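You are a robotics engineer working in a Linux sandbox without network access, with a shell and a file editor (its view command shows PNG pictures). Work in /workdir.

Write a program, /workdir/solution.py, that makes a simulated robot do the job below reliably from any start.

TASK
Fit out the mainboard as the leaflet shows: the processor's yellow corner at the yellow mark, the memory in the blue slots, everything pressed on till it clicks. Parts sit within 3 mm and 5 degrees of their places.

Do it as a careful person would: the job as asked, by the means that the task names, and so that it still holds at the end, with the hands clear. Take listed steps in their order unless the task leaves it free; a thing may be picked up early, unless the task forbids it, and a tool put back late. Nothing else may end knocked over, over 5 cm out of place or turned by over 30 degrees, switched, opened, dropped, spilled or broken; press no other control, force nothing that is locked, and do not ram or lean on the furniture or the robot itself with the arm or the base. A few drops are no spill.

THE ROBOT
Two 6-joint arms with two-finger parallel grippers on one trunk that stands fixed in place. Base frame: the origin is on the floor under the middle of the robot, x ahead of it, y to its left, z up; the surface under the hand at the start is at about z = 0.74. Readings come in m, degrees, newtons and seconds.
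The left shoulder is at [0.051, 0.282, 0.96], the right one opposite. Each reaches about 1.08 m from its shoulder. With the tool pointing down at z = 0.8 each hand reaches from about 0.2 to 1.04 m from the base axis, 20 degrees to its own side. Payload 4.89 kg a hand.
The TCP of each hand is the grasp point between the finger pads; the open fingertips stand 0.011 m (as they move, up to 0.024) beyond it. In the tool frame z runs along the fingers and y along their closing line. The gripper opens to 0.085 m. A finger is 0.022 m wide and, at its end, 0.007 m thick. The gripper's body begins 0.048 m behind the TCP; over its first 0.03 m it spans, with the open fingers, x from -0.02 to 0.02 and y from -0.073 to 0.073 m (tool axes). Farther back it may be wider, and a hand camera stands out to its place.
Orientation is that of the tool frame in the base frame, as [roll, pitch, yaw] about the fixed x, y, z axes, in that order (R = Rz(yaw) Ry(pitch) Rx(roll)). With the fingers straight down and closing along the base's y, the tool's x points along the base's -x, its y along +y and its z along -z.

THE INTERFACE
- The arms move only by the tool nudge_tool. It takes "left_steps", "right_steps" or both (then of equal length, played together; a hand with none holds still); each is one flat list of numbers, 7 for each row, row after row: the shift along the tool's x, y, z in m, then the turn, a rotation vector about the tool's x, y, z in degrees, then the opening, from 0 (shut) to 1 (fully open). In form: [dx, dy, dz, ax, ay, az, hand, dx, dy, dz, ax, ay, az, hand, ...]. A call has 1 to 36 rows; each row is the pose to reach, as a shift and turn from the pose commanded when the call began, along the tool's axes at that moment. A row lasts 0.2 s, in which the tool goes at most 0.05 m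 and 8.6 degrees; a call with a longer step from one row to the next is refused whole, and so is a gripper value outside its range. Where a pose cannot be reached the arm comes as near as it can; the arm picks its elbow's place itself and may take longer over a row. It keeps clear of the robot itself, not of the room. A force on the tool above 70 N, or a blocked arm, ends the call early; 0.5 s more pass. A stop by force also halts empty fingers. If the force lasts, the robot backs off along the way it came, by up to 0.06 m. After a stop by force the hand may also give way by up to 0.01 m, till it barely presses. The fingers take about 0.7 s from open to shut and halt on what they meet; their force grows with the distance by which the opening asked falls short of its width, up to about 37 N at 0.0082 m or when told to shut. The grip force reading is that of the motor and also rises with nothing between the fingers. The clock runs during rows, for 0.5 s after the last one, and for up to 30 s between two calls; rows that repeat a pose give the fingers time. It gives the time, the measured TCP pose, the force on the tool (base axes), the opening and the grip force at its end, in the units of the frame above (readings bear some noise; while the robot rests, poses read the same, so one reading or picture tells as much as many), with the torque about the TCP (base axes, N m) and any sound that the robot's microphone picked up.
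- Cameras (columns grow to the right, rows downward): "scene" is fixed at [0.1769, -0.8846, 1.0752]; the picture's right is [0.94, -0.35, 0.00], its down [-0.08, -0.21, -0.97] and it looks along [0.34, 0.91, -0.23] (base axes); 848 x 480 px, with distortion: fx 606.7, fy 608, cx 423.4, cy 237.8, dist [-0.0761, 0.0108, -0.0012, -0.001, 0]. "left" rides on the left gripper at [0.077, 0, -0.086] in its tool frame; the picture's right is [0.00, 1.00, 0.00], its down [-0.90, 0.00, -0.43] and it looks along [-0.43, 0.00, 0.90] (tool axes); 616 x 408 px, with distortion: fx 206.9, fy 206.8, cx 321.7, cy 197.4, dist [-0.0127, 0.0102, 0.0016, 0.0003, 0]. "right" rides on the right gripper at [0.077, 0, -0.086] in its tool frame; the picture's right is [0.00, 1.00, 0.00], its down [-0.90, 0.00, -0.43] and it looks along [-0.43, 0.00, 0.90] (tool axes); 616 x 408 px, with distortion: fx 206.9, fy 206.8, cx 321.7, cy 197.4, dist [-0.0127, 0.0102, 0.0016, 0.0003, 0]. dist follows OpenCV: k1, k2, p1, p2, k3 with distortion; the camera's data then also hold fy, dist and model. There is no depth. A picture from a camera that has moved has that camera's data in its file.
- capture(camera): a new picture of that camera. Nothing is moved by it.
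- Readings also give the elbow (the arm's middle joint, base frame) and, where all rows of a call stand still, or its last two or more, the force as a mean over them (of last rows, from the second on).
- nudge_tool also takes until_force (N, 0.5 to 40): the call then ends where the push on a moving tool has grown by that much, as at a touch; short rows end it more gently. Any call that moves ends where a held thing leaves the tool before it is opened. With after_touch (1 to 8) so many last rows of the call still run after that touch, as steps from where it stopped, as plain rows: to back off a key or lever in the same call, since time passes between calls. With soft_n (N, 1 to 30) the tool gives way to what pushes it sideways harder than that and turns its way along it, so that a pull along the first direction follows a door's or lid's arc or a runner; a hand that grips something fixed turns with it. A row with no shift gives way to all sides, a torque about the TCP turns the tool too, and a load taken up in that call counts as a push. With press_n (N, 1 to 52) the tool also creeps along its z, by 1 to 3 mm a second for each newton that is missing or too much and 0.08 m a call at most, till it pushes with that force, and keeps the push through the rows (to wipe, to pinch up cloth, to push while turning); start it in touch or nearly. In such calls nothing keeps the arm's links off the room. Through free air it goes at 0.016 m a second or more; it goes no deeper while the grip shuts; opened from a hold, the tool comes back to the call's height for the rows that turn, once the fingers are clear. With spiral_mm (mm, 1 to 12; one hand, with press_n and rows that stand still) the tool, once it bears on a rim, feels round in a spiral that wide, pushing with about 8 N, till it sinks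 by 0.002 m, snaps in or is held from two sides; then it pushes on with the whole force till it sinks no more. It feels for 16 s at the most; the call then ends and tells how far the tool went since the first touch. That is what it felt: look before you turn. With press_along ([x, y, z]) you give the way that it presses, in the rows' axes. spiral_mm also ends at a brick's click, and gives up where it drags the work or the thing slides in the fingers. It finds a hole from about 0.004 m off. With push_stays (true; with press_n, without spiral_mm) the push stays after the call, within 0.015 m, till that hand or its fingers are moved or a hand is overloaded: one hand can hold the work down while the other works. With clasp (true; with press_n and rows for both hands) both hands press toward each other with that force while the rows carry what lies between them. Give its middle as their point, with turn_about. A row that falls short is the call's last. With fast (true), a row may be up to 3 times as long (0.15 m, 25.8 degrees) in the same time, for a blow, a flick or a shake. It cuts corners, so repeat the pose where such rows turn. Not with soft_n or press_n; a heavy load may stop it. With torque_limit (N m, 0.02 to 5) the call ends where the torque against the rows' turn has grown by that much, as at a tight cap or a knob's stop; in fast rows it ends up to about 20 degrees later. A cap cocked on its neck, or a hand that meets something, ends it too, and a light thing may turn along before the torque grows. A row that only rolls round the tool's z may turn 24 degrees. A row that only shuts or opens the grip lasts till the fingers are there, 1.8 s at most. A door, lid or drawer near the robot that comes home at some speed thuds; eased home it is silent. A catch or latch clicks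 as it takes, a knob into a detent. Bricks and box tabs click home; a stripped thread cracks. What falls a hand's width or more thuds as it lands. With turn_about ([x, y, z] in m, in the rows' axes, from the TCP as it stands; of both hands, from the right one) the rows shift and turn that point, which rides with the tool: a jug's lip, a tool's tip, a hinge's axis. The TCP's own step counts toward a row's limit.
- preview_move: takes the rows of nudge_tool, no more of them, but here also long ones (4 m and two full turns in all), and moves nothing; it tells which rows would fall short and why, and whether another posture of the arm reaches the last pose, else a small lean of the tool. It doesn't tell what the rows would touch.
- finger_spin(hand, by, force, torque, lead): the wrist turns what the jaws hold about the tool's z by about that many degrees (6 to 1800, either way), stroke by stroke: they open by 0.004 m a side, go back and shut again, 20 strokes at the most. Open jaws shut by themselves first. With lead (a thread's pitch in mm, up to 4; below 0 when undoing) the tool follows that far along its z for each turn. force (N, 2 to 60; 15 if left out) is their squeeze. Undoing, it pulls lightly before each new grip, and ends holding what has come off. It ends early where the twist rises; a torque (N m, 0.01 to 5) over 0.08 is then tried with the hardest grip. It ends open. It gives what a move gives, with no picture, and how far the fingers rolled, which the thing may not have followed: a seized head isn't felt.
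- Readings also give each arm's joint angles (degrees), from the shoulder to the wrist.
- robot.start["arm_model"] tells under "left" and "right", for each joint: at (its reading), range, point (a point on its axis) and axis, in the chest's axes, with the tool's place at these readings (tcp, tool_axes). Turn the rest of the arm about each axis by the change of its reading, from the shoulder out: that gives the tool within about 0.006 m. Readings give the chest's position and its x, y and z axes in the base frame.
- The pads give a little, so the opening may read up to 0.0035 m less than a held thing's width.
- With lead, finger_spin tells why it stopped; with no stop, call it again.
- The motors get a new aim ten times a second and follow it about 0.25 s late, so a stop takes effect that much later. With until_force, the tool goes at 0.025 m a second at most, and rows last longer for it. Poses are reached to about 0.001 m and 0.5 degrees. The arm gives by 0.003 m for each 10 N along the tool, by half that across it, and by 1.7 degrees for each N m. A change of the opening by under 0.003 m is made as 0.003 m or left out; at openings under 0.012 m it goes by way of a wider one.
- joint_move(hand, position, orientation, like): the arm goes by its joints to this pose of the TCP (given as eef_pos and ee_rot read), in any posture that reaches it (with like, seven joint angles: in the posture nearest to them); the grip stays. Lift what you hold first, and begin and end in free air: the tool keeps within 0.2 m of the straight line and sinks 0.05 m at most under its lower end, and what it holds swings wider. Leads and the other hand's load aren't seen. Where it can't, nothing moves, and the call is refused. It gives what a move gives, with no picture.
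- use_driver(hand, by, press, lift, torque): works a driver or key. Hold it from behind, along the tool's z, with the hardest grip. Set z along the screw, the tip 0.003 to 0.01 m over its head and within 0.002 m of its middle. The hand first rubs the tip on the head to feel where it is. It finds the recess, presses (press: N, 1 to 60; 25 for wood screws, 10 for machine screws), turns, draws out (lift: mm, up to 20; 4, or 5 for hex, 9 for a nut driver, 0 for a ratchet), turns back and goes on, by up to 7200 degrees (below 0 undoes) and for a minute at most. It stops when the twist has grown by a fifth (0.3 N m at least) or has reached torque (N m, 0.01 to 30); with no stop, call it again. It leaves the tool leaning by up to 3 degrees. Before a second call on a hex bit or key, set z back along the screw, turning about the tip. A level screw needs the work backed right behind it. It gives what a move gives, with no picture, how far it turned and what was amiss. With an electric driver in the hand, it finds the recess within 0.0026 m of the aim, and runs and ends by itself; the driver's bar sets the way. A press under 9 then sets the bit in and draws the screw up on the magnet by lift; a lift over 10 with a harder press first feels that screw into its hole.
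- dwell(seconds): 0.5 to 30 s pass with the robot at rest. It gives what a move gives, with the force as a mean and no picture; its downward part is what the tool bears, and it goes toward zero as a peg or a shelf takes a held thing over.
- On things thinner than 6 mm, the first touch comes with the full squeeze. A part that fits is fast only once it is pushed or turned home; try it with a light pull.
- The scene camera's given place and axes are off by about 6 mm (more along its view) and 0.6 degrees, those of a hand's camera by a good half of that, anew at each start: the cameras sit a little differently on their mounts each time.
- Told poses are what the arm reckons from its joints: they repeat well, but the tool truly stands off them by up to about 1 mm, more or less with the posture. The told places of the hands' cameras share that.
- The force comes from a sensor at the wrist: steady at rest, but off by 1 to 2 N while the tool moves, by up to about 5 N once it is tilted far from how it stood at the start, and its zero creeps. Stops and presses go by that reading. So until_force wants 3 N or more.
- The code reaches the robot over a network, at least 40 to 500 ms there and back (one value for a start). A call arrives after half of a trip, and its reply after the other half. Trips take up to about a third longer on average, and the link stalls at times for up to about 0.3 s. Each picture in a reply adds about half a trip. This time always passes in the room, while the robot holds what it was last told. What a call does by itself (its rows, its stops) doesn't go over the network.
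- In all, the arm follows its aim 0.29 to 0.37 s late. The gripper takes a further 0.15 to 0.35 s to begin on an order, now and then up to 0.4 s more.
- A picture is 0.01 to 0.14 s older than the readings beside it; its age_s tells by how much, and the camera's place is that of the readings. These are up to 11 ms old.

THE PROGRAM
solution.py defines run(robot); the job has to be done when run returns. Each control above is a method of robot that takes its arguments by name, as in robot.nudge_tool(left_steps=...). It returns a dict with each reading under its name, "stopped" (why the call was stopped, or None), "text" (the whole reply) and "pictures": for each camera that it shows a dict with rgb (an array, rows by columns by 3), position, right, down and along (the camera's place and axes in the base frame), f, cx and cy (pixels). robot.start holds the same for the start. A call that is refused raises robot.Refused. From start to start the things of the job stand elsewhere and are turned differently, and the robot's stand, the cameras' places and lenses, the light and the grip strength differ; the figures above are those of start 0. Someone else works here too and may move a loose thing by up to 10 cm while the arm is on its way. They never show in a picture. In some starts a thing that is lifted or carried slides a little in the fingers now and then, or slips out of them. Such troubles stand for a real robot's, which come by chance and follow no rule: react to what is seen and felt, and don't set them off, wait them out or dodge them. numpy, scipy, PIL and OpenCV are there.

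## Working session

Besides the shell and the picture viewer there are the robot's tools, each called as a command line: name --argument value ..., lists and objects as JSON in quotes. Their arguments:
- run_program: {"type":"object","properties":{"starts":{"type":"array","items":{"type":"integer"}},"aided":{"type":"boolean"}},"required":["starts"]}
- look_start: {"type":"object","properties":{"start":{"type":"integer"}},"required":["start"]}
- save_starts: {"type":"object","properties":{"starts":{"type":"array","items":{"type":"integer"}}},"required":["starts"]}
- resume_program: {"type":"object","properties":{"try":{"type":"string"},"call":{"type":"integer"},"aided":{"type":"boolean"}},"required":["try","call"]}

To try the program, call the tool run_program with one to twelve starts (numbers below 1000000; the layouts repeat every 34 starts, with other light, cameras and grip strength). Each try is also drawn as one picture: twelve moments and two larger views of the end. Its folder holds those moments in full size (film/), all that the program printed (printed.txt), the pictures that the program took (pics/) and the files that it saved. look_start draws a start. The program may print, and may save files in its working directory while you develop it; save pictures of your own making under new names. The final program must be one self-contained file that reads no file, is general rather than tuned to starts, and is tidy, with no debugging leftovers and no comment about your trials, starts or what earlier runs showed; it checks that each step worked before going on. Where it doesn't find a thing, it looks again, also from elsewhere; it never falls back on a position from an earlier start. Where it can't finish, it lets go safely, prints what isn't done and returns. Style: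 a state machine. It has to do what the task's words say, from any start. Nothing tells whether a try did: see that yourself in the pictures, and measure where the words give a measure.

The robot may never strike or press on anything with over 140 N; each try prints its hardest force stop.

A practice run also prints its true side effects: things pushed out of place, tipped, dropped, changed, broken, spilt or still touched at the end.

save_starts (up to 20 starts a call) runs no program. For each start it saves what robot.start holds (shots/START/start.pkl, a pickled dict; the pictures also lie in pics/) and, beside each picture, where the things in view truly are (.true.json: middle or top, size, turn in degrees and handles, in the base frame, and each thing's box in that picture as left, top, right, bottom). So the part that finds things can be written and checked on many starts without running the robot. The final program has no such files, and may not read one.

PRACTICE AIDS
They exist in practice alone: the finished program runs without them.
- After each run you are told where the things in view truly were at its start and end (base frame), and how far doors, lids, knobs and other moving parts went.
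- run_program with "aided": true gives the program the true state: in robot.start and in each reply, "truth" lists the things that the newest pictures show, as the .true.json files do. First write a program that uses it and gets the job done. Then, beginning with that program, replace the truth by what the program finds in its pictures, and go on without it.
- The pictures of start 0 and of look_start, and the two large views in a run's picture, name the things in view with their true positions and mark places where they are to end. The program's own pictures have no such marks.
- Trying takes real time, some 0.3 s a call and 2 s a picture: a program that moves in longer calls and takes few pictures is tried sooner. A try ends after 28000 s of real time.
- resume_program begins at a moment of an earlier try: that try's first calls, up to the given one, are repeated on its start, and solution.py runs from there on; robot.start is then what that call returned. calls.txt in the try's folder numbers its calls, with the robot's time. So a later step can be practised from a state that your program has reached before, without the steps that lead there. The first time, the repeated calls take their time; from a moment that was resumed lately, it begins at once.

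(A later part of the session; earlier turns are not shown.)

View /tmp/m.png

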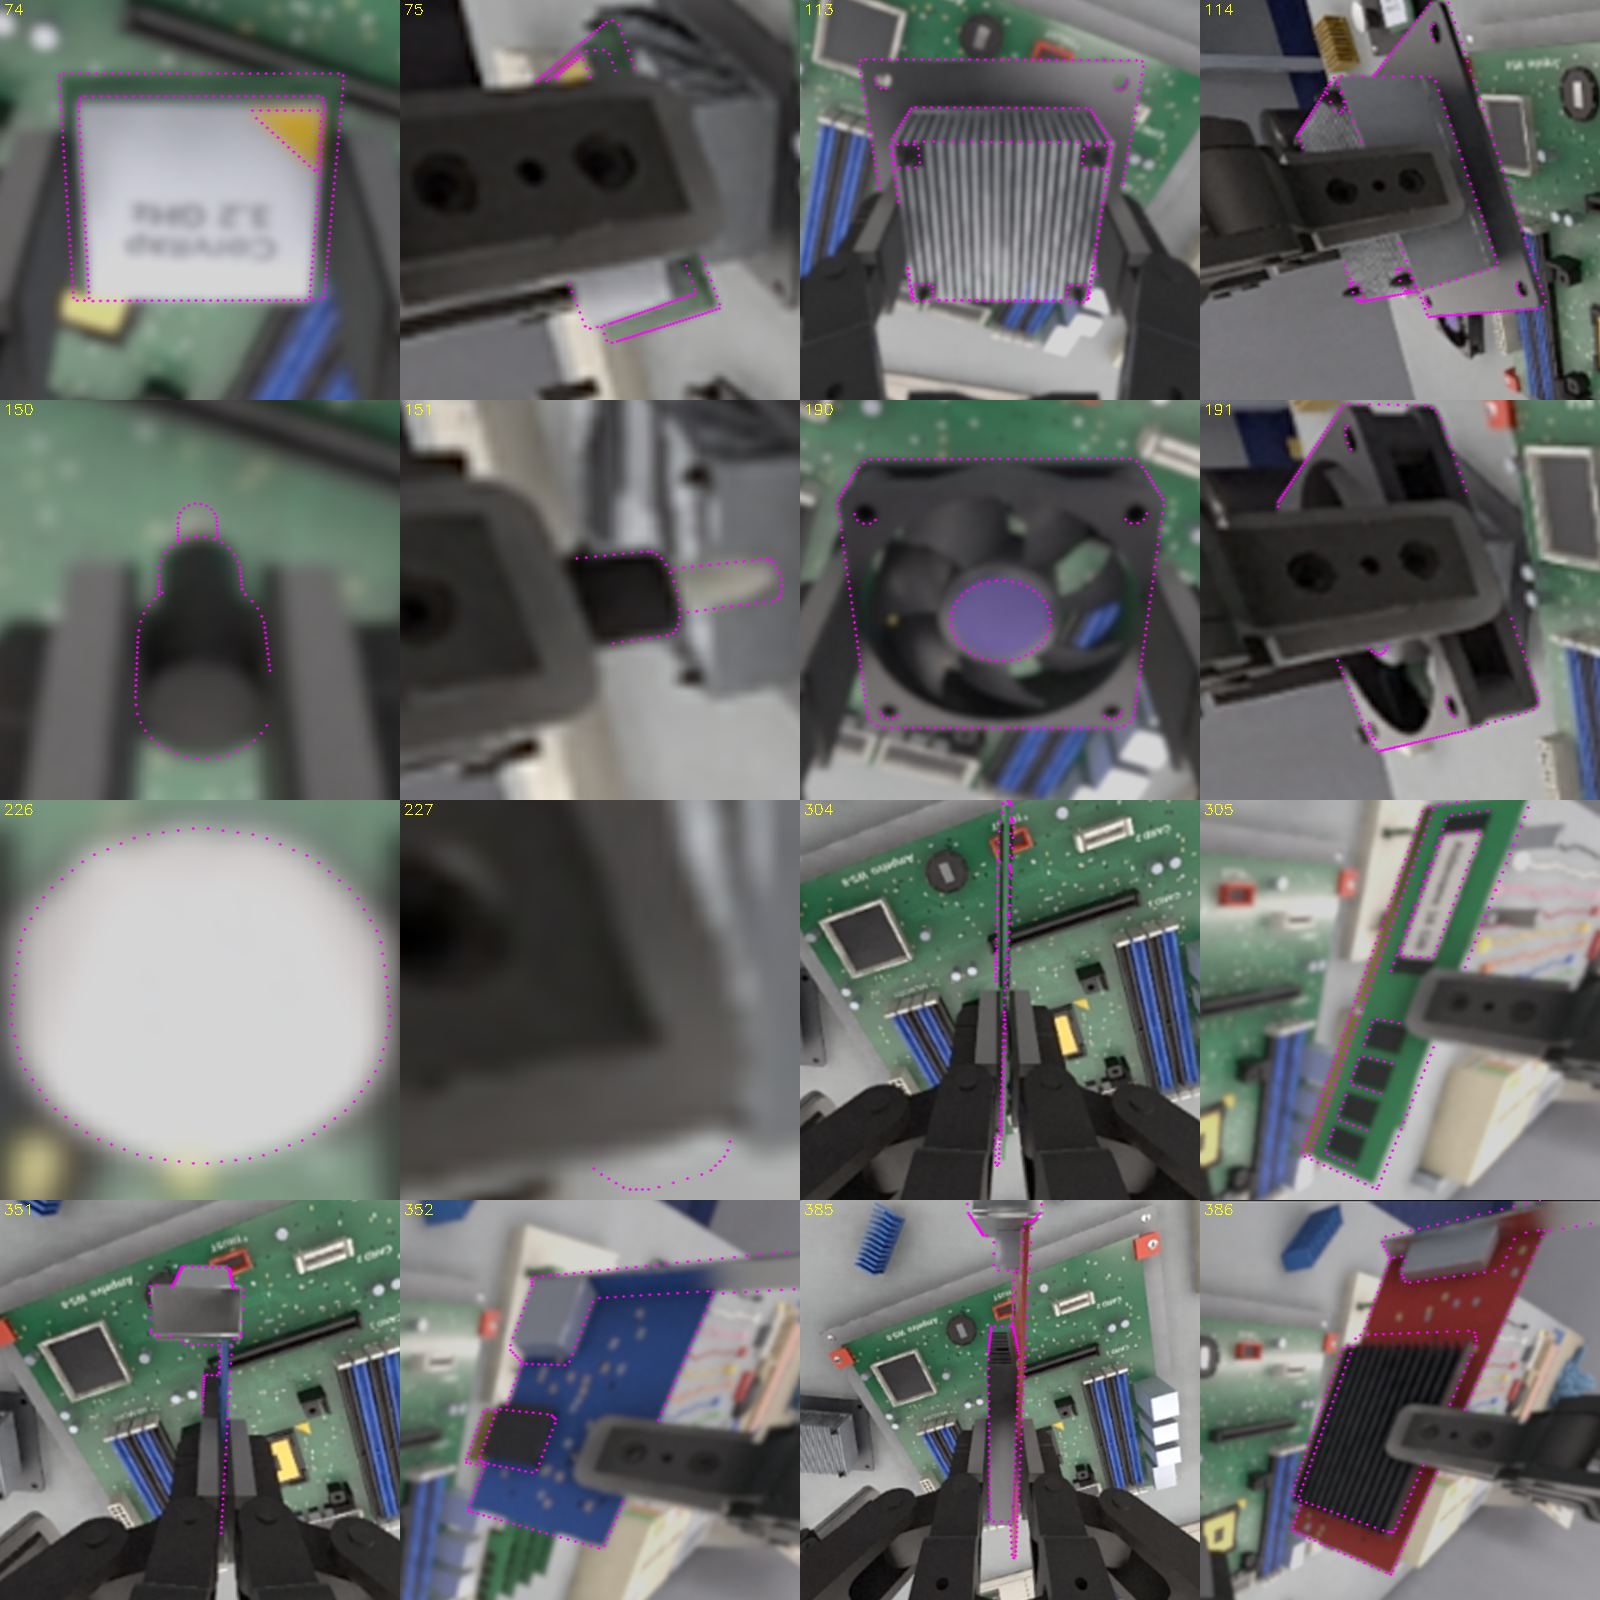

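```bash
cd /workdir; ls; ls dev dev/src; wc -l dev/src/*.py dev/*.py; cat dev/build.py; cat dev/py
```

```text
dev
pics
runs
shots
solution.py
start0
dev:
I.npy
Z.npy
_tmp.py
ba.pkl
ba.py
base0.py
build.py
cal6.py
core.py
crop.py
frame.py
geo.py
hts.py
marks.npy
marks.py
mont.py
py
r5l.pkl
r6.pkl
r7l.pkl
rk.py
side.py
slips.py
src
sweep.py
t_model.py
tab.py
viz.py

dev/src:
a_geometry.py
b1_models.py
b2_marks.py
c1_vision.py
c2_search.py
d_hand.py
e_board.py
   282 dev/src/a_geometry.py
   198 dev/src/b1_models.py
    22 dev/src/b2_marks.py
   229 dev/src/c1_vision.py
    95 dev/src/c2_search.py
   146 dev/src/d_hand.py
    57 dev/src/e_board.py
    10 dev/_tmp.py
    74 dev/ba.py
    35 dev/base0.py
     7 dev/build.py
    29 dev/cal6.py
  1027 dev/core.py
     4 dev/crop.py
    33 dev/frame.py
    31 dev/geo.py
    19 dev/hts.py
    13 dev/marks.py
    19 dev/mont.py
    14 dev/rk.py
    18 dev/side.py
    17 dev/slips.py
    44 dev/sweep.py
    55 dev/t_model.py
    31 dev/tab.py
    51 dev/viz.py
  2560 total
import sys,glob
src=''.join(open(f).read() for f in sorted(glob.glob('/workdir/dev/src/*.py')))
src=src.rstrip()+'\n'
open('/workdir/dev/core.py','w').write(src)
if len(sys.argv)>1:
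    extra=''.join('\n\n'+open('/workdir/dev/'+f).read() for f in sys.argv[1:] if f!='final')
    open('/workdir/solution.py','w').write(src+extra)
#!/bin/bash
rm -f /tmp/m.png; cd /workdir/dev; python3 build.py; (echo "from viz import *"; cat) > _tmp.py; OMP_NUM_THREADS=1 OPENBLAS_NUM_THREADS=1 python3 _tmp.py "$@"
```

```bash
cd /workdir; cat dev/src/a_geometry.py
```

```text
"""Fits out a mainboard with two arms, part by part in the leaflet's order.

Every part is found by fitting a solid model of it to the hand cameras' pictures.  One hand
picks it up, both cameras measure how it sits in the fingers, and the hand sets it on its
seat and presses it home.  Lengths are in mm, angles in degrees, poses are 4 x 4 matrices.
"""
from collections import namedtuple
from dataclasses import dataclass, field
from enum import Enum, auto
from functools import cached_property, lru_cache
from itertools import product

import cv2
import numpy as np
from numpy.linalg import inv, norm
from scipy.optimize import least_squares
from scipy.spatial import cKDTree
from scipy.spatial.transform import Rotation

X, Y, Z = range(3)


# ------------------------------------------------------------------------------------ poses

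def shift(x=0.0, y=0.0, z=0.0):
    pose = np.eye(4)
    pose[:3, 3] = x, y, z
    return pose


def turn(axes, degrees):
    pose = np.eye(4)
    pose[:3, :3] = Rotation.from_euler(axes, degrees, degrees=True).as_matrix()
    return pose


def carry(pose, points):
    """Maps points from a pose's own frame into its parent's; takes stacks of poses too."""
    return points @ np.swapaxes(pose[..., :3, :3], -1, -2) + pose[..., None, :3, 3]


def spot(pose, point=(0, 0, 0)):
    return pose[..., :3, :3] @ np.asarray(point, float) + pose[..., :3, 3]


def stepped(pose, step, pivot=(0, 0, 0)):
    """Shifts a pose by step[:3] and turns it by step[3:] (radians) about a point of its own."""
    step = np.asarray(step, float)
    spin = Rotation.from_rotvec(step[..., 3:].reshape(-1, 3)).as_matrix()
    moved = np.broadcast_to(pose, step.shape[:-1] + (4, 4)).copy()
    moved[..., :3, :3] = spin.reshape(step.shape[:-1] + (3, 3)) @ pose[..., :3, :3]
    moved[..., :3, 3] += step[..., :3] + spot(pose, pivot) - spot(moved, pivot)
    return moved


def step_between(start, end, pivot=(0, 0, 0)):
    spin = Rotation.from_matrix(end[:3, :3] @ start[:3, :3].T).as_rotvec()
    return np.r_[spot(end, pivot) - spot(start, pivot), spin]


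def apart(start, end, pivot=(0, 0, 0)):
    """Distance and angle between two poses."""
    step = step_between(start, end, pivot)
    return norm(step[:3]), np.degrees(norm(step[3:]))


def unit(vectors):
    return vectors / (norm(vectors, axis=-1, keepdims=True) + 1e-12)


def tilt_of(pose):
    return np.degrees(np.arccos(np.clip(pose[2, 2], -1, 1)))


def yaw_of(pose):
    return np.degrees(np.arctan2(pose[1, 0] - pose[0, 1], pose[0, 0] + pose[1, 1]))


def levelled(pose):
    return shift(*spot(pose)) @ turn('z', yaw_of(pose))


# ---------------------------------------------------------------------------------- colours

TABLE_GREY = 150.0
ANY = (0, 360)
# Ranges of hue, saturation and brightness (the table has 1) in a white-balanced picture.
TONES = {
    'green': ((115, 175), (0.40, 1), (0.12, 1.3)),
    'blue': ((195, 232), (0.42, 1), (0.15, 1.7)),
    'red': ((-20, 15), (0.33, 1), (0.20, 1.7)),
    'gold': ((30, 60), (0.45, 1), (0.15, 1.7)),
    'purple': ((245, 290), (0.30, 1), (0.35, 1.7)),
    'black': (ANY, (0, 0.35), (0, 0.48)),
    'dark': (ANY, (0, 0.55), (0, 0.65)),
    'grey': (ANY, (0, 0.22), (0.22, 0.85)),
    'white': (ANY, (0, 0.20), (0.80, 2)),
    'light': (ANY, (0, 0.28), (0.62, 2)),
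    'metal': (ANY, (0, 0.28), (0.30, 2)),
    'plain': (ANY, (0, 0.30), (0, 2)),
    'other': (ANY, (0, 1), (0, 2)),
}
TONE = {name: index for index, name in enumerate(TONES)}


@lru_cache(None)
def tone_table():
    """How well each of 64 x 64 x 64 colours fits each tone, from 0 to 1."""
    levels = (np.arange(64, dtype=np.float32) * 4 + 2) / np.float32(TABLE_GREY)
    colours = np.stack(np.meshgrid(levels, levels, levels, indexing='ij'), -1)
    hue, saturation, value = cv2.cvtColor(colours.reshape(1, -1, 3), cv2.COLOR_RGB2HSV)[0].T
    saturation = saturation * value / np.maximum(value, 0.3)

    def within(x, limits, softness):
        return np.clip(1 - np.maximum(limits[0] - x, x - limits[1]) / softness, 0, 1)

    rows = []
    for hues, saturations, values in TONES.values():
        middle = np.mean(hues)
        rows.append(within((hue - middle + 180) % 360 + middle - 180, hues, 15)
                    * within(saturation, saturations, 0.18) * within(value, values, 0.15))
    return np.array(rows, np.float32)


def likeness(colours, tones):
    cell = np.clip(colours, 0, 255).astype(np.int32) >> 2
    return tone_table()[tones, cell[..., 0] << 12 | cell[..., 1] << 6 | cell[..., 2]]


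# ----------------------------------------------------------------------------------- solids

Prism = namedtuple('Prism', 'corners tone')
Body = namedtuple('Body', 'shape pose')
Outline = namedtuple('Outline', 'points across inner outer')


def prism(section, extent, tone='other', axis=Z):
    """A convex section, given in the two axes that follow `axis`, drawn out along it."""
    corners = [(u, v, level) for level in extent for u, v in section]
    return Prism(np.roll(np.array(corners, float), axis + 1, axis=1), TONE[tone])


def box(x, y, z, tone='other'):
    """Each extent is a pair of limits, or half a width about zero."""
    (x0, x1), (y0, y1), z = ((-e, e) if np.isscalar(e) else e for e in (x, y, z))
    return prism([(x0, y0), (x1, y0), (x1, y1), (x0, y1)], z, tone)


def about(middle, half):
    return middle - half, middle + half


def drum(radius, z, tone='other', x=0.0, y=0.0, sides=20):
    angles = np.linspace(0, 2 * np.pi, sides, endpoint=False)
    return prism(np.c_[x + radius * np.cos(angles), y + radius * np.sin(angles)], z, tone)


class Shape:
    """A union of convex prisms that can be tested against rays and against other shapes."""

    def __init__(self, *prisms):
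        self.prisms = prisms
        self.corners = np.vstack([p.corners for p in prisms])
        self.middle = (self.corners.min(0) + self.corners.max(0)) / 2
        self.radius = norm(self.corners - self.middle, axis=1).max()
        planes = [self._planes(p.corners) for p in prisms]
        self.normals = np.vstack([normals for normals, _ in planes])
        self.offsets = np.concatenate([offsets for _, offsets in planes])
        self.first_plane = np.cumsum([0] + [len(offsets) for _, offsets in planes[:-1]])
        self.first_corner = np.cumsum([0] + [len(p.corners) for p in prisms[:-1]])
        self.tones = np.array([p.tone for p in prisms])

    @staticmethod
    def _planes(corners):
        """Outward normals and offsets of a prism's sides, then of its two ends."""
        low, high = np.split(corners, 2)
        along = high[0] - low[0]
        normals = unit(np.vstack([np.cross(np.roll(low, -1, 0) - low, along), -along, along]))
        anchors = np.vstack([low, low[0], high[0]])
        normals *= np.sign(np.sum(normals * (anchors - corners.mean(0)), 1))[:, None]
        return normals, np.sum(normals * anchors, 1)

    def cast(self, eye, targets):
        """Distance to the first hit (inf for none) and its tone, for rays through targets."""
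        slope = (unit(targets - eye) @ self.normals.T + 1e-9).astype(np.float32)
        crossing = (self.offsets - self.normals @ eye).astype(np.float32) / slope
        enter = np.maximum.reduceat(np.where(slope < 0, crossing, -np.inf), self.first_plane, 1)
        leave = np.minimum.reduceat(np.where(slope > 0, crossing, np.inf), self.first_plane, 1)
        enter[(enter > leave) | (enter < 0)] = np.inf
        distance = enter.min(1)
        return distance, np.where(distance < np.inf, self.tones[enter.argmin(1)], TONE['other'])

    def heights_over(self, other, pose):
        """How far each prism of another shape, posed in this one's frame, stays off each of ours."""
        height = carry(pose, other.corners) @ self.normals.T - self.offsets
        lowest = np.minimum.reduceat(height, other.first_corner, 0)
        return np.maximum.reduceat(lowest, self.first_plane, 1)

    @cached_property
    def edges(self):
        """Evenly spread points on all edges: point, tangent and the two adjoining normals."""
        spacing, rows = max(0.9, self.radius / 25), []
        for part, first in zip(self.prisms, self.first_plane):
            n = len(part.corners) // 2
            for i in range(n):
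                j = (i + 1) % n
                for a, b, face in ((i, j, n), (n + i, n + j, n + 1), (j, n + j, j)):
                    start, run = part.corners[a], part.corners[b] - part.corners[a]
                    count = int(norm(run) / spacing + 0.6)
                    rows += [(start + run * (k + 0.5) / count, run, self.normals[first + i],
                              self.normals[first + face]) for k in range(count)]
        return np.array(rows).transpose(1, 0, 2)

    def outline(self, eye, gap):
        """The edge points at which an eye sees the shape end or change its tone."""
        points, tangents, first, second = self.edges
        sight = points - eye
        rim = np.sum(sight * first, 1) * np.sum(sight * second, 1) < 0
        points, sight = points[rim], sight[rim]
        across = unit(np.cross(sight, tangents[rim]))
        across *= np.sign(np.sum(across * (first + second)[rim], 1))[:, None]
        probes = np.vstack([points + way * across for way in (0.02, -gap, gap)])
        distance, tones = (values.reshape(3, -1) for values in self.cast(eye, probes))
        keep = (distance[0] > norm(sight, axis=1) - 0.5) & (tones[1] != tones[2])
        keep &= tones[1] != TONE['other']
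        return Outline(points[keep], across[keep], tones[1, keep], tones[2, keep])

    def surface(self, eye, count=24):
        """Points spread over what an eye sees of the shape, and their tones."""
        axes = np.linalg.svd((self.middle - eye)[None])[2][1:]
        flat = (self.corners - self.middle) @ axes.T
        axes = np.linalg.svd(flat, full_matrices=False)[2] @ axes
        extent = np.abs((self.corners - self.middle) @ axes.T).max(0)
        spread = np.arange(count ** 2)[:, None] * [0.7548777, 0.5698403] % 1 * 2 - 1
        targets = self.middle + (spread * extent) @ axes
        distance, tones = self.cast(eye, targets)
        hit = distance < np.inf
        return eye + unit(targets - eye)[hit] * distance[hit, None], tones[hit]

    @cached_property
    def aspects(self):
        """Directions all around, and for each a fixed number of outline and surface points."""
        height = np.linspace(-0.99, 0.99, 80)
        angle, ring = np.arange(80) * 2.39996, np.sqrt(1 - height ** 2)
        directions = np.c_[ring * np.cos(angle), ring * np.sin(angle), height]

        def thinned(values):
            return values[np.linspace(0, len(values) - 1, 48).astype(int)]

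        rows = []
        for eye in self.middle + directions * (200 + 2 * self.radius):
            rows.append([thinned(v) for v in (*self.outline(eye, 0.8), *self.surface(eye, 16))])
        return directions, [np.array(column) for column in zip(*rows)]


def clearance(body, others, enough=40.0):
    """A lower bound on the gap between a body and some others; below zero where they overlap."""
    middle = spot(body.pose, body.shape.middle)
    for other in others:
        reach = body.shape.radius + other.shape.radius + max(enough, 0)
        if norm(spot(other.pose, other.shape.middle) - middle) < reach:
            relative = inv(other.pose) @ body.pose
            gaps = np.maximum(other.shape.heights_over(body.shape, relative),
                              body.shape.heights_over(other.shape, inv(relative)).T)
            enough = min(enough, gaps.min())
    return enough


def hidden(eye, points, blockers):
    """Which of the points some body hides from the eye."""
    result = np.zeros(len(points), bool)
    if len(points):
        ranges = norm(points - eye, axis=1)
        axis = unit(points.mean(0) - eye)
        spread = norm(np.cross(points - eye, axis), axis=1).max()
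        for shape, pose in blockers:
            if norm(np.cross(spot(pose, shape.middle) - eye, axis)) < spread + shape.radius:
                back = inv(pose)
                result |= shape.cast(spot(back, eye), carry(back, points))[0] < ranges - 1.5
    return result
```

```bash
cd /workdir; cat dev/src/b1_models.py; head -c 1500 dev/src/b2_marks.py
```

```text
# ----------------------------------------------------------------------------------- models

CORNERS = list(product((1, -1), (1, -1)))
BOARD_HEIGHT = 19.6
SOCKET_X = 35

# The board's frame lies in the middle of its top face, with the ports toward +y.
BOARD = Shape(
    box(122, 122, (-1.6, 0), 'green'), box(137, 137, (-BOARD_HEIGHT, -9.6), 'metal'),
    box(about(SOCKET_X, 21.5), 21.5, (0, 2.9), 'black'),
    box(about(SOCKET_X, 16.5), 16.5, (0, 3), 'gold'),
    *[box(about(112 * i, 7), about(125 * j, 8), (-9.6, 3), 'red') for i, j in CORNERS],
    *[box(about(SOCKET_X + 39.5 * i, 7.5), about(39.5 * j, 7.5), (0, 13), 'black')
      for i, j in CORNERS],
    *[box(about(42, 68), about(y, 4), (0, 7), 'blue') for y in (-91, -72, 72, 91)],
    *[box(about(42, 68), about(y, 4), (0, 7), 'black') for y in (-81.5, -62.5, 62.5, 81.5)],
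    *[box(about(42 + 70 * i, 2), about(77 * j, 18), (0, 13), 'white') for i, j in CORNERS],
    box(about(-50, 4.5), about(32, 46.5), (0, 11), 'black'),
    box(about(-92, 4.5), about(66, 14.5), (0, 11), 'white'),
    box(about(-104, 5.5), about(18, 10.5), (0, 7), 'red'),
    box(about(-78, 20.7), about(-84, 20.7), (0, 6), 'plain'),
    box(about(104, 9.7), 52, (0, 6), 'plain'), box((86, 93), 40, (0, 8), 'black'),
    box((18, 70), (-118, -108), (0, 13), 'plain'),
    box((-7, 15), (102, 122), (0, 31.6), 'plain'), box((22, 74), (102, 122), (0, 27.6), 'plain'),
    box((81, 111), (102, 122), (0, 15.6), 'plain'),
    drum(12.5, (0, 3.5), 'black', -100, -22, sides=8),
    *[drum(3.5, (0, 8), 'metal', x, y, sides=4) for x, y in [
        (-110, 47), (-69, -48), (-37, -30), (-37, -41), (-64, 89), (-64, 99), (-92, -113),
        (-51, -112), (-40, -112)]])


def leaflet_patch(corners, depths, tone):
    flat = prism(corners, depths, tone, axis=X)
    return flat._replace(corners=carry(turn('y', 29), flat.corners))


LEAFLET = Shape(
    leaflet_patch([(-216, 0), (216, 0), (216, 303), (-216, 303)], (0, 6), 'light'),
    leaflet_patch([(198, 213), (173, 264), (105, 245), (130, 193)], (-0.2, 0), 'dark'),
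    leaflet_patch([(74, 31), (45, 86), (-26, 66), (1, 10)], (-0.2, 0), 'dark'),
    leaflet_patch([(-93, 9), (-93, 79), (-166, 79), (-166, 9)], (-0.2, 0), 'dark'),
    box((2, 180), 216, (0, 3), 'light'))

# A grip pinches its frame's origin along the frame's y, with the fingertips `depth` beyond it.
Grip = namedtuple('Grip', 'frame width depth fits', defaults=[True])
CROSSWISE = turn('z', 90)
FLATWISE = turn('x', 90)


@dataclass(eq=False)
class Kind:
    """A sort of part; its frame lies at its foot and, once it is seated, parallel to the board's."""

    name: str
    shape: Shape
    seats: list              # where the parts of this kind go, in the board's frame
    grips: list              # those that `fit` may hold the part while it goes in
    rim: float               # height over the seat at which it meets the seat's rim
    catch: float             # height at which it rests, or is let go, once it has entered
    symmetry: int = 1        # how many turns about z leave it the same
    lookalikes: int = 1      # how many turns leave it the same but for marks and fins
    marks: tuple = ()        # points and their tones
    finned: bool = False     # whether fins run along its x
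    stands: bool = True      # whether it stands upright on the bare table
    clicks: bool = True
    slack: float = 8.0       # how much wider the fingers open to let it go
    push_at: tuple = ((0, 0),)

    @cached_property
    def turns(self):
        return [turn('z', 360 * k / self.symmetry) for k in range(self.symmetry)]


PROCESSOR = Kind(
    'processor',
    Shape(box(18.75, 18.75, (0, 1.2), 'green'), box(16, 16, (1.2, 4.4), 'metal'),
          prism([(-15.6, 15.6), (-15.6, 6), (-6, 15.6)], (4.4, 4.45), 'gold')),
    seats=[(SOCKET_X, 0, 3)],
    grips=[Grip(shift(z=0.6) @ way, 37.5, 3.2) for way in (shift(), CROSSWISE)]
    + [Grip(shift(z=4) @ way, 32, 2.3) for way in (shift(), CROSSWISE)],
    rim=4, catch=3.5, lookalikes=4, marks=(((-12.8, 12.8, 4.5), 'gold'),), clicks=False)

PROCESSOR_SINK = Kind(
    'processor heat sink',
    Shape(drum(16, (0, 3), 'red', sides=8), box(44, 44, (3, 6), 'grey'),
          box(29, 29, (6, 31.8), 'metal'), box(29, 29, (31.8, 32), 'plain'),
          *[drum(2.4, (2.9, 6.1), 'dark', 37.5 * i, 37.5 * j, sides=8) for i, j in CORNERS],
          *[box(about(25 * i, 3.2), about(25 * j, 3.2), (32, 33), 'black') for i, j in CORNERS]),
    seats=[(SOCKET_X, 0, 7.4)],
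    grips=[Grip(shift(z=22) @ way, 58, 10) for way in (shift(), CROSSWISE)],
    rim=6, catch=0, symmetry=2, lookalikes=4, finned=True, clicks=False, slack=14)

PIN = Kind(
    'push pin',
    Shape(drum(2.2, (0.5, 12.5), 'light', sides=10), drum(4.2, (12.5, 25), 'black', sides=14),
          drum(6, (25, 36), 'black')),
    seats=[(SOCKET_X + 37.5 * i, 37.5 * j, 0.9) for i, j in CORNERS],
    grips=[Grip(shift(z=30.5), 12, 7.5), Grip(shift(z=16), 8.4, 3.5, False)],
    rim=13, catch=9, symmetry=24, stands=False)

FAN = Kind(
    'cooler fan',
    Shape(prism([(30, 27.5), (27.5, 30), (-27.5, 30), (-30, 27.5), (-30, -27.5), (-27.5, -30),
                 (27.5, -30), (30, -27.5)], (0, 15), 'dark'),
          drum(10.3, (15, 15.05), 'purple'),
          *[drum(2.2, (-0.05, 15.05), 'black', 25 * i, 25 * j, sides=10) for i, j in CORNERS]),
    seats=[(SOCKET_X, 0, 39.4)],
    grips=[Grip(shift(z=7.5) @ way, 60, 5.5) for way in (shift(), CROSSWISE)],
    rim=5, catch=3, lookalikes=4, marks=(((-30, -17, 7.5), 'light'),), slack=14)

SQUARE_SINK = Kind(
    'square heat sink', Shape(box(17.5, 17.9, (0, 18), 'gold')),
    seats=[(-78, -84, 2.5)],
    grips=[Grip(shift(z=12), 36, 6), Grip(shift(z=12) @ CROSSWISE, 35, 6)],
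    rim=4, catch=1.5, symmetry=2, lookalikes=4, finned=True)

NARROW_SINK = Kind(
    'narrow heat sink', Shape(box(7, 22, (0, 24), 'blue')),
    seats=[(104, -27, 2.5), (104, 27, 2.5)],
    grips=[Grip(shift(z=17) @ CROSSWISE, 14, 6), Grip(shift(z=14), 44, 5, False)],
    rim=4, catch=1.5, symmetry=2, slack=6)

MEMORY = Kind(
    'memory stick',
    Shape(box(66.7, 0.65, (3.5, 31.25), 'green'), box(66.7, 0.65, (0, 3.5), 'gold'),
          *[box(about(side * (13.7 + 14.2 * k), 5.6), 1.8, (9.5, 22.5), 'black')
            for side in (-1, 1) for k in range(4)],
          box((-56, -15), (-1.9, -1.8), (10.5, 21.5), 'light')),
    seats=[(42, y, 2.5) for y in (-72, -91, 72, 91)],
    grips=[Grip(shift(z=26), 3.6, 6)]
    + [Grip(shift(x, 0, 15.6) @ FLATWISE, 31.25, 3, False) for x in (-30, 30)],
    rim=11, catch=2, lookalikes=2, marks=(((-52, -2, 19.5), 'light'), ((-20, -2, 19.5), 'light')),
    stands=False, slack=3.2, push_at=((0, 0), (-45, 0), (45, 0)))

MODULE = Kind(
    'security module',
    Shape(box(0.8, 9, (9, 28), 'green'), box(3, 7.75, (0, 9), 'black'),
          box(2.3, 5, (13, 22), 'black')),
    seats=[(-104, 18, 2.3)],
    grips=[Grip(shift(z=22), 18, 8), Grip(shift(z=25) @ CROSSWISE, 1.6, 2.5),
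           Grip(shift(z=4.5), 15.5, 2.5, False)],
    rim=5, catch=2, stands=False, slack=6)

COIN = Kind(
    'coin cell', Shape(drum(10, (0, 3.2), 'metal')),
    seats=[(-100, -22, 3.5)], grips=[Grip(shift(z=1.6), 20, 2.6)],
    rim=4, catch=3, symmetry=24, slack=6)

NETWORK_CARD = Kind(
    'network card',
    Shape(box(0.8, (-28.5, 50), (8, 55), 'blue'), box(0.8, 10.5, (0, 8), 'gold'),
          box((-6.8, -0.8), 9.5, (8, 27), 'black'), box((-14.5, -0.8), (28, 50), (8.5, 24), 'metal'),
          box((-15.5, 1), (50, 51), (8, 80), 'metal'), box((-15.5, 1), (50, 59), (79, 80), 'metal')),
    seats=[(-92, 66, 3.2)],
    grips=[Grip(shift(0, 6, 46) @ CROSSWISE, 1.6, 9),
           Grip(shift(0, 28, 31.5) @ CROSSWISE @ FLATWISE, 47, 4, False),
           Grip(shift(0, -22, 31.5) @ CROSSWISE @ FLATWISE, 47, 4, False)],
    rim=8.5, catch=3, stands=False, slack=11)

VIDEO_CARD = Kind(
    'video card',
    Shape(box(0.8, (-62.5, 84), (8, 63), 'red'), box(0.8, 42.5, (0, 8), 'gold'),
          box((-12, -0.8), 43, (11, 57.5), 'black'), box((-10, -0.8), (71, 84), (20, 55), 'metal'),
          box((-15.5, 1), (84, 85), (8, 80), 'metal'), box((-15.5, 1), (84, 93), (79, 80), 'metal')),
    seats=[(-50, 32, 3.2)],
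    grips=[Grip(shift(-5.6, 4, 50) @ CROSSWISE, 12.8, 11)]
    + [Grip(shift(0, y, 31.5) @ CROSSWISE @ FLATWISE, 63, 4, False) for y in (-28, 34)],
    rim=8.5, catch=3, stands=False, slack=10, push_at=((0, 0), (0, -35), (0, 35)))

# The leaflet's order.
KINDS = [PROCESSOR, PROCESSOR_SINK, PIN, FAN, SQUARE_SINK, NARROW_SINK, MEMORY, MODULE, COIN,
         NETWORK_CARD, VIDEO_CARD]


@dataclass(eq=False)
class Rack:
    """A holder on the table, and the places in it at which it offers parts."""

    shape: Shape
    stock: list

    @cached_property
    def stocked(self):
        parts = [part._replace(corners=part.corners + place)
                 for kind, place in self.stock for part in kind.shape.prisms]
        return Shape(*self.shape.prisms, *parts)


RACKS = [
    Rack(Shape(box(25, 55, (0, 3), 'dark'), box(12, about(24, 12), (3, 14), 'dark'),
               drum(6, (3, 14), 'dark', 0, -36, sides=10)),
         [(PROCESSOR, (0, 24, 14)), (COIN, (0, -36, 14))]),
    Rack(Shape(box(78, 18, (0, 16.5), 'white')), [(PIN, (x, 0, 4)) for x in (60, 20, -20, -60)]),
    Rack(Shape(box(78, 70, (0, 12), 'white')), [(MEMORY, (0, y, 4)) for y in (-56, -20, 16, 52)]),
    Rack(Shape(box(55, 85, (0, 12), 'white')),
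         [(MODULE, (-30, -69, 3)), (NETWORK_CARD, (-25, 4, 4)), (VIDEO_CARD, (33, -8, 4))]),
]

# Small bright components on the mainboard that serve as fiducials.
FIDUCIALS = np.array([(x, y, 0) for x, y in [
    (-116.2, 67.0), (-115.8, 84.2), (-112.7, 89.3), (-109.7, -110.2), (-109.4, 108.9),
    (-107.8, -94.5), (-107.4, -70.1), (-103.0, -43.8), (-99.5, -55.1), (-96.7, -1.1),
    (-96.0, 104.4), (-92.8, -6.6), (-91.8, -39.4), (-90.5, 35.2), (-86.4, 46.2), (-84.6, 35.4),
    (-82.7, -30.6), (-80.0, -24.3), (-79.8, 32.9), (-78.8, 57.7), (-77.6, 51.8), (-75.9, 106.8),
    (-74.4, 64.7), (-74.4, -10.6), (-72.2, 109.0), (-71.0, 76.5), (-70.9, 25.9), (-70.2, 39.7),
    (-69.1, -21.8), (-67.2, 45.9), (-66.0, 79.4), (-64.0, -19.7), (-63.4, 48.4), (-59.9, -30.0),
    (-57.6, -18.1), (-50.6, -93.9), (-50.0, -90.0), (-49.7, -49.0), (-48.8, -84.6),
    (-46.9, -89.2), (-45.9, 112.8), (-43.3, -69.6), (-42.7, -75.4), (-40.9, -60.0),
    (-39.6, 108.8), (-38.5, 1.7), (-35.3, 21.8), (-35.2, -56.8), (-30.6, -47.5), (-29.9, -15.4),
    (-26.6, -8.8), (-23.1, -14.0), (-16.9, 24.4), (-16.7, 19.6), (-16.5, -9.2), (-14.3, -21.8),
    (-13.1, -109.4), (-12.7, 18.7), (-7.6, -110.2), (-6.8, 4.5), (-6.5, -16.9), (-1.5, -13.8),
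    (-0.5, -110.1), (-0.1, 4.0), (2.7, -2.1), (8.3, -1.9), (8.7, -52.8), (11.9, 44.3),
    (13.6, -29.1), (16.4, -40.6), (17.0, -33.7), (18.9, -113.4), (22.4, 47.9), (22.4, -45.4),
    (26.5, 53.4), (28.8, -49.8), (29.2, 47.2), (33.6, 41.1), (36.7, 30.2), (41.1, 38.4),
    (41.7, -52.2), (44.6, -49.5), (48.2, -28.0), (52.4, 40.1), (53.4, -29.7), (56.6, 38.4),
    (63.4
```

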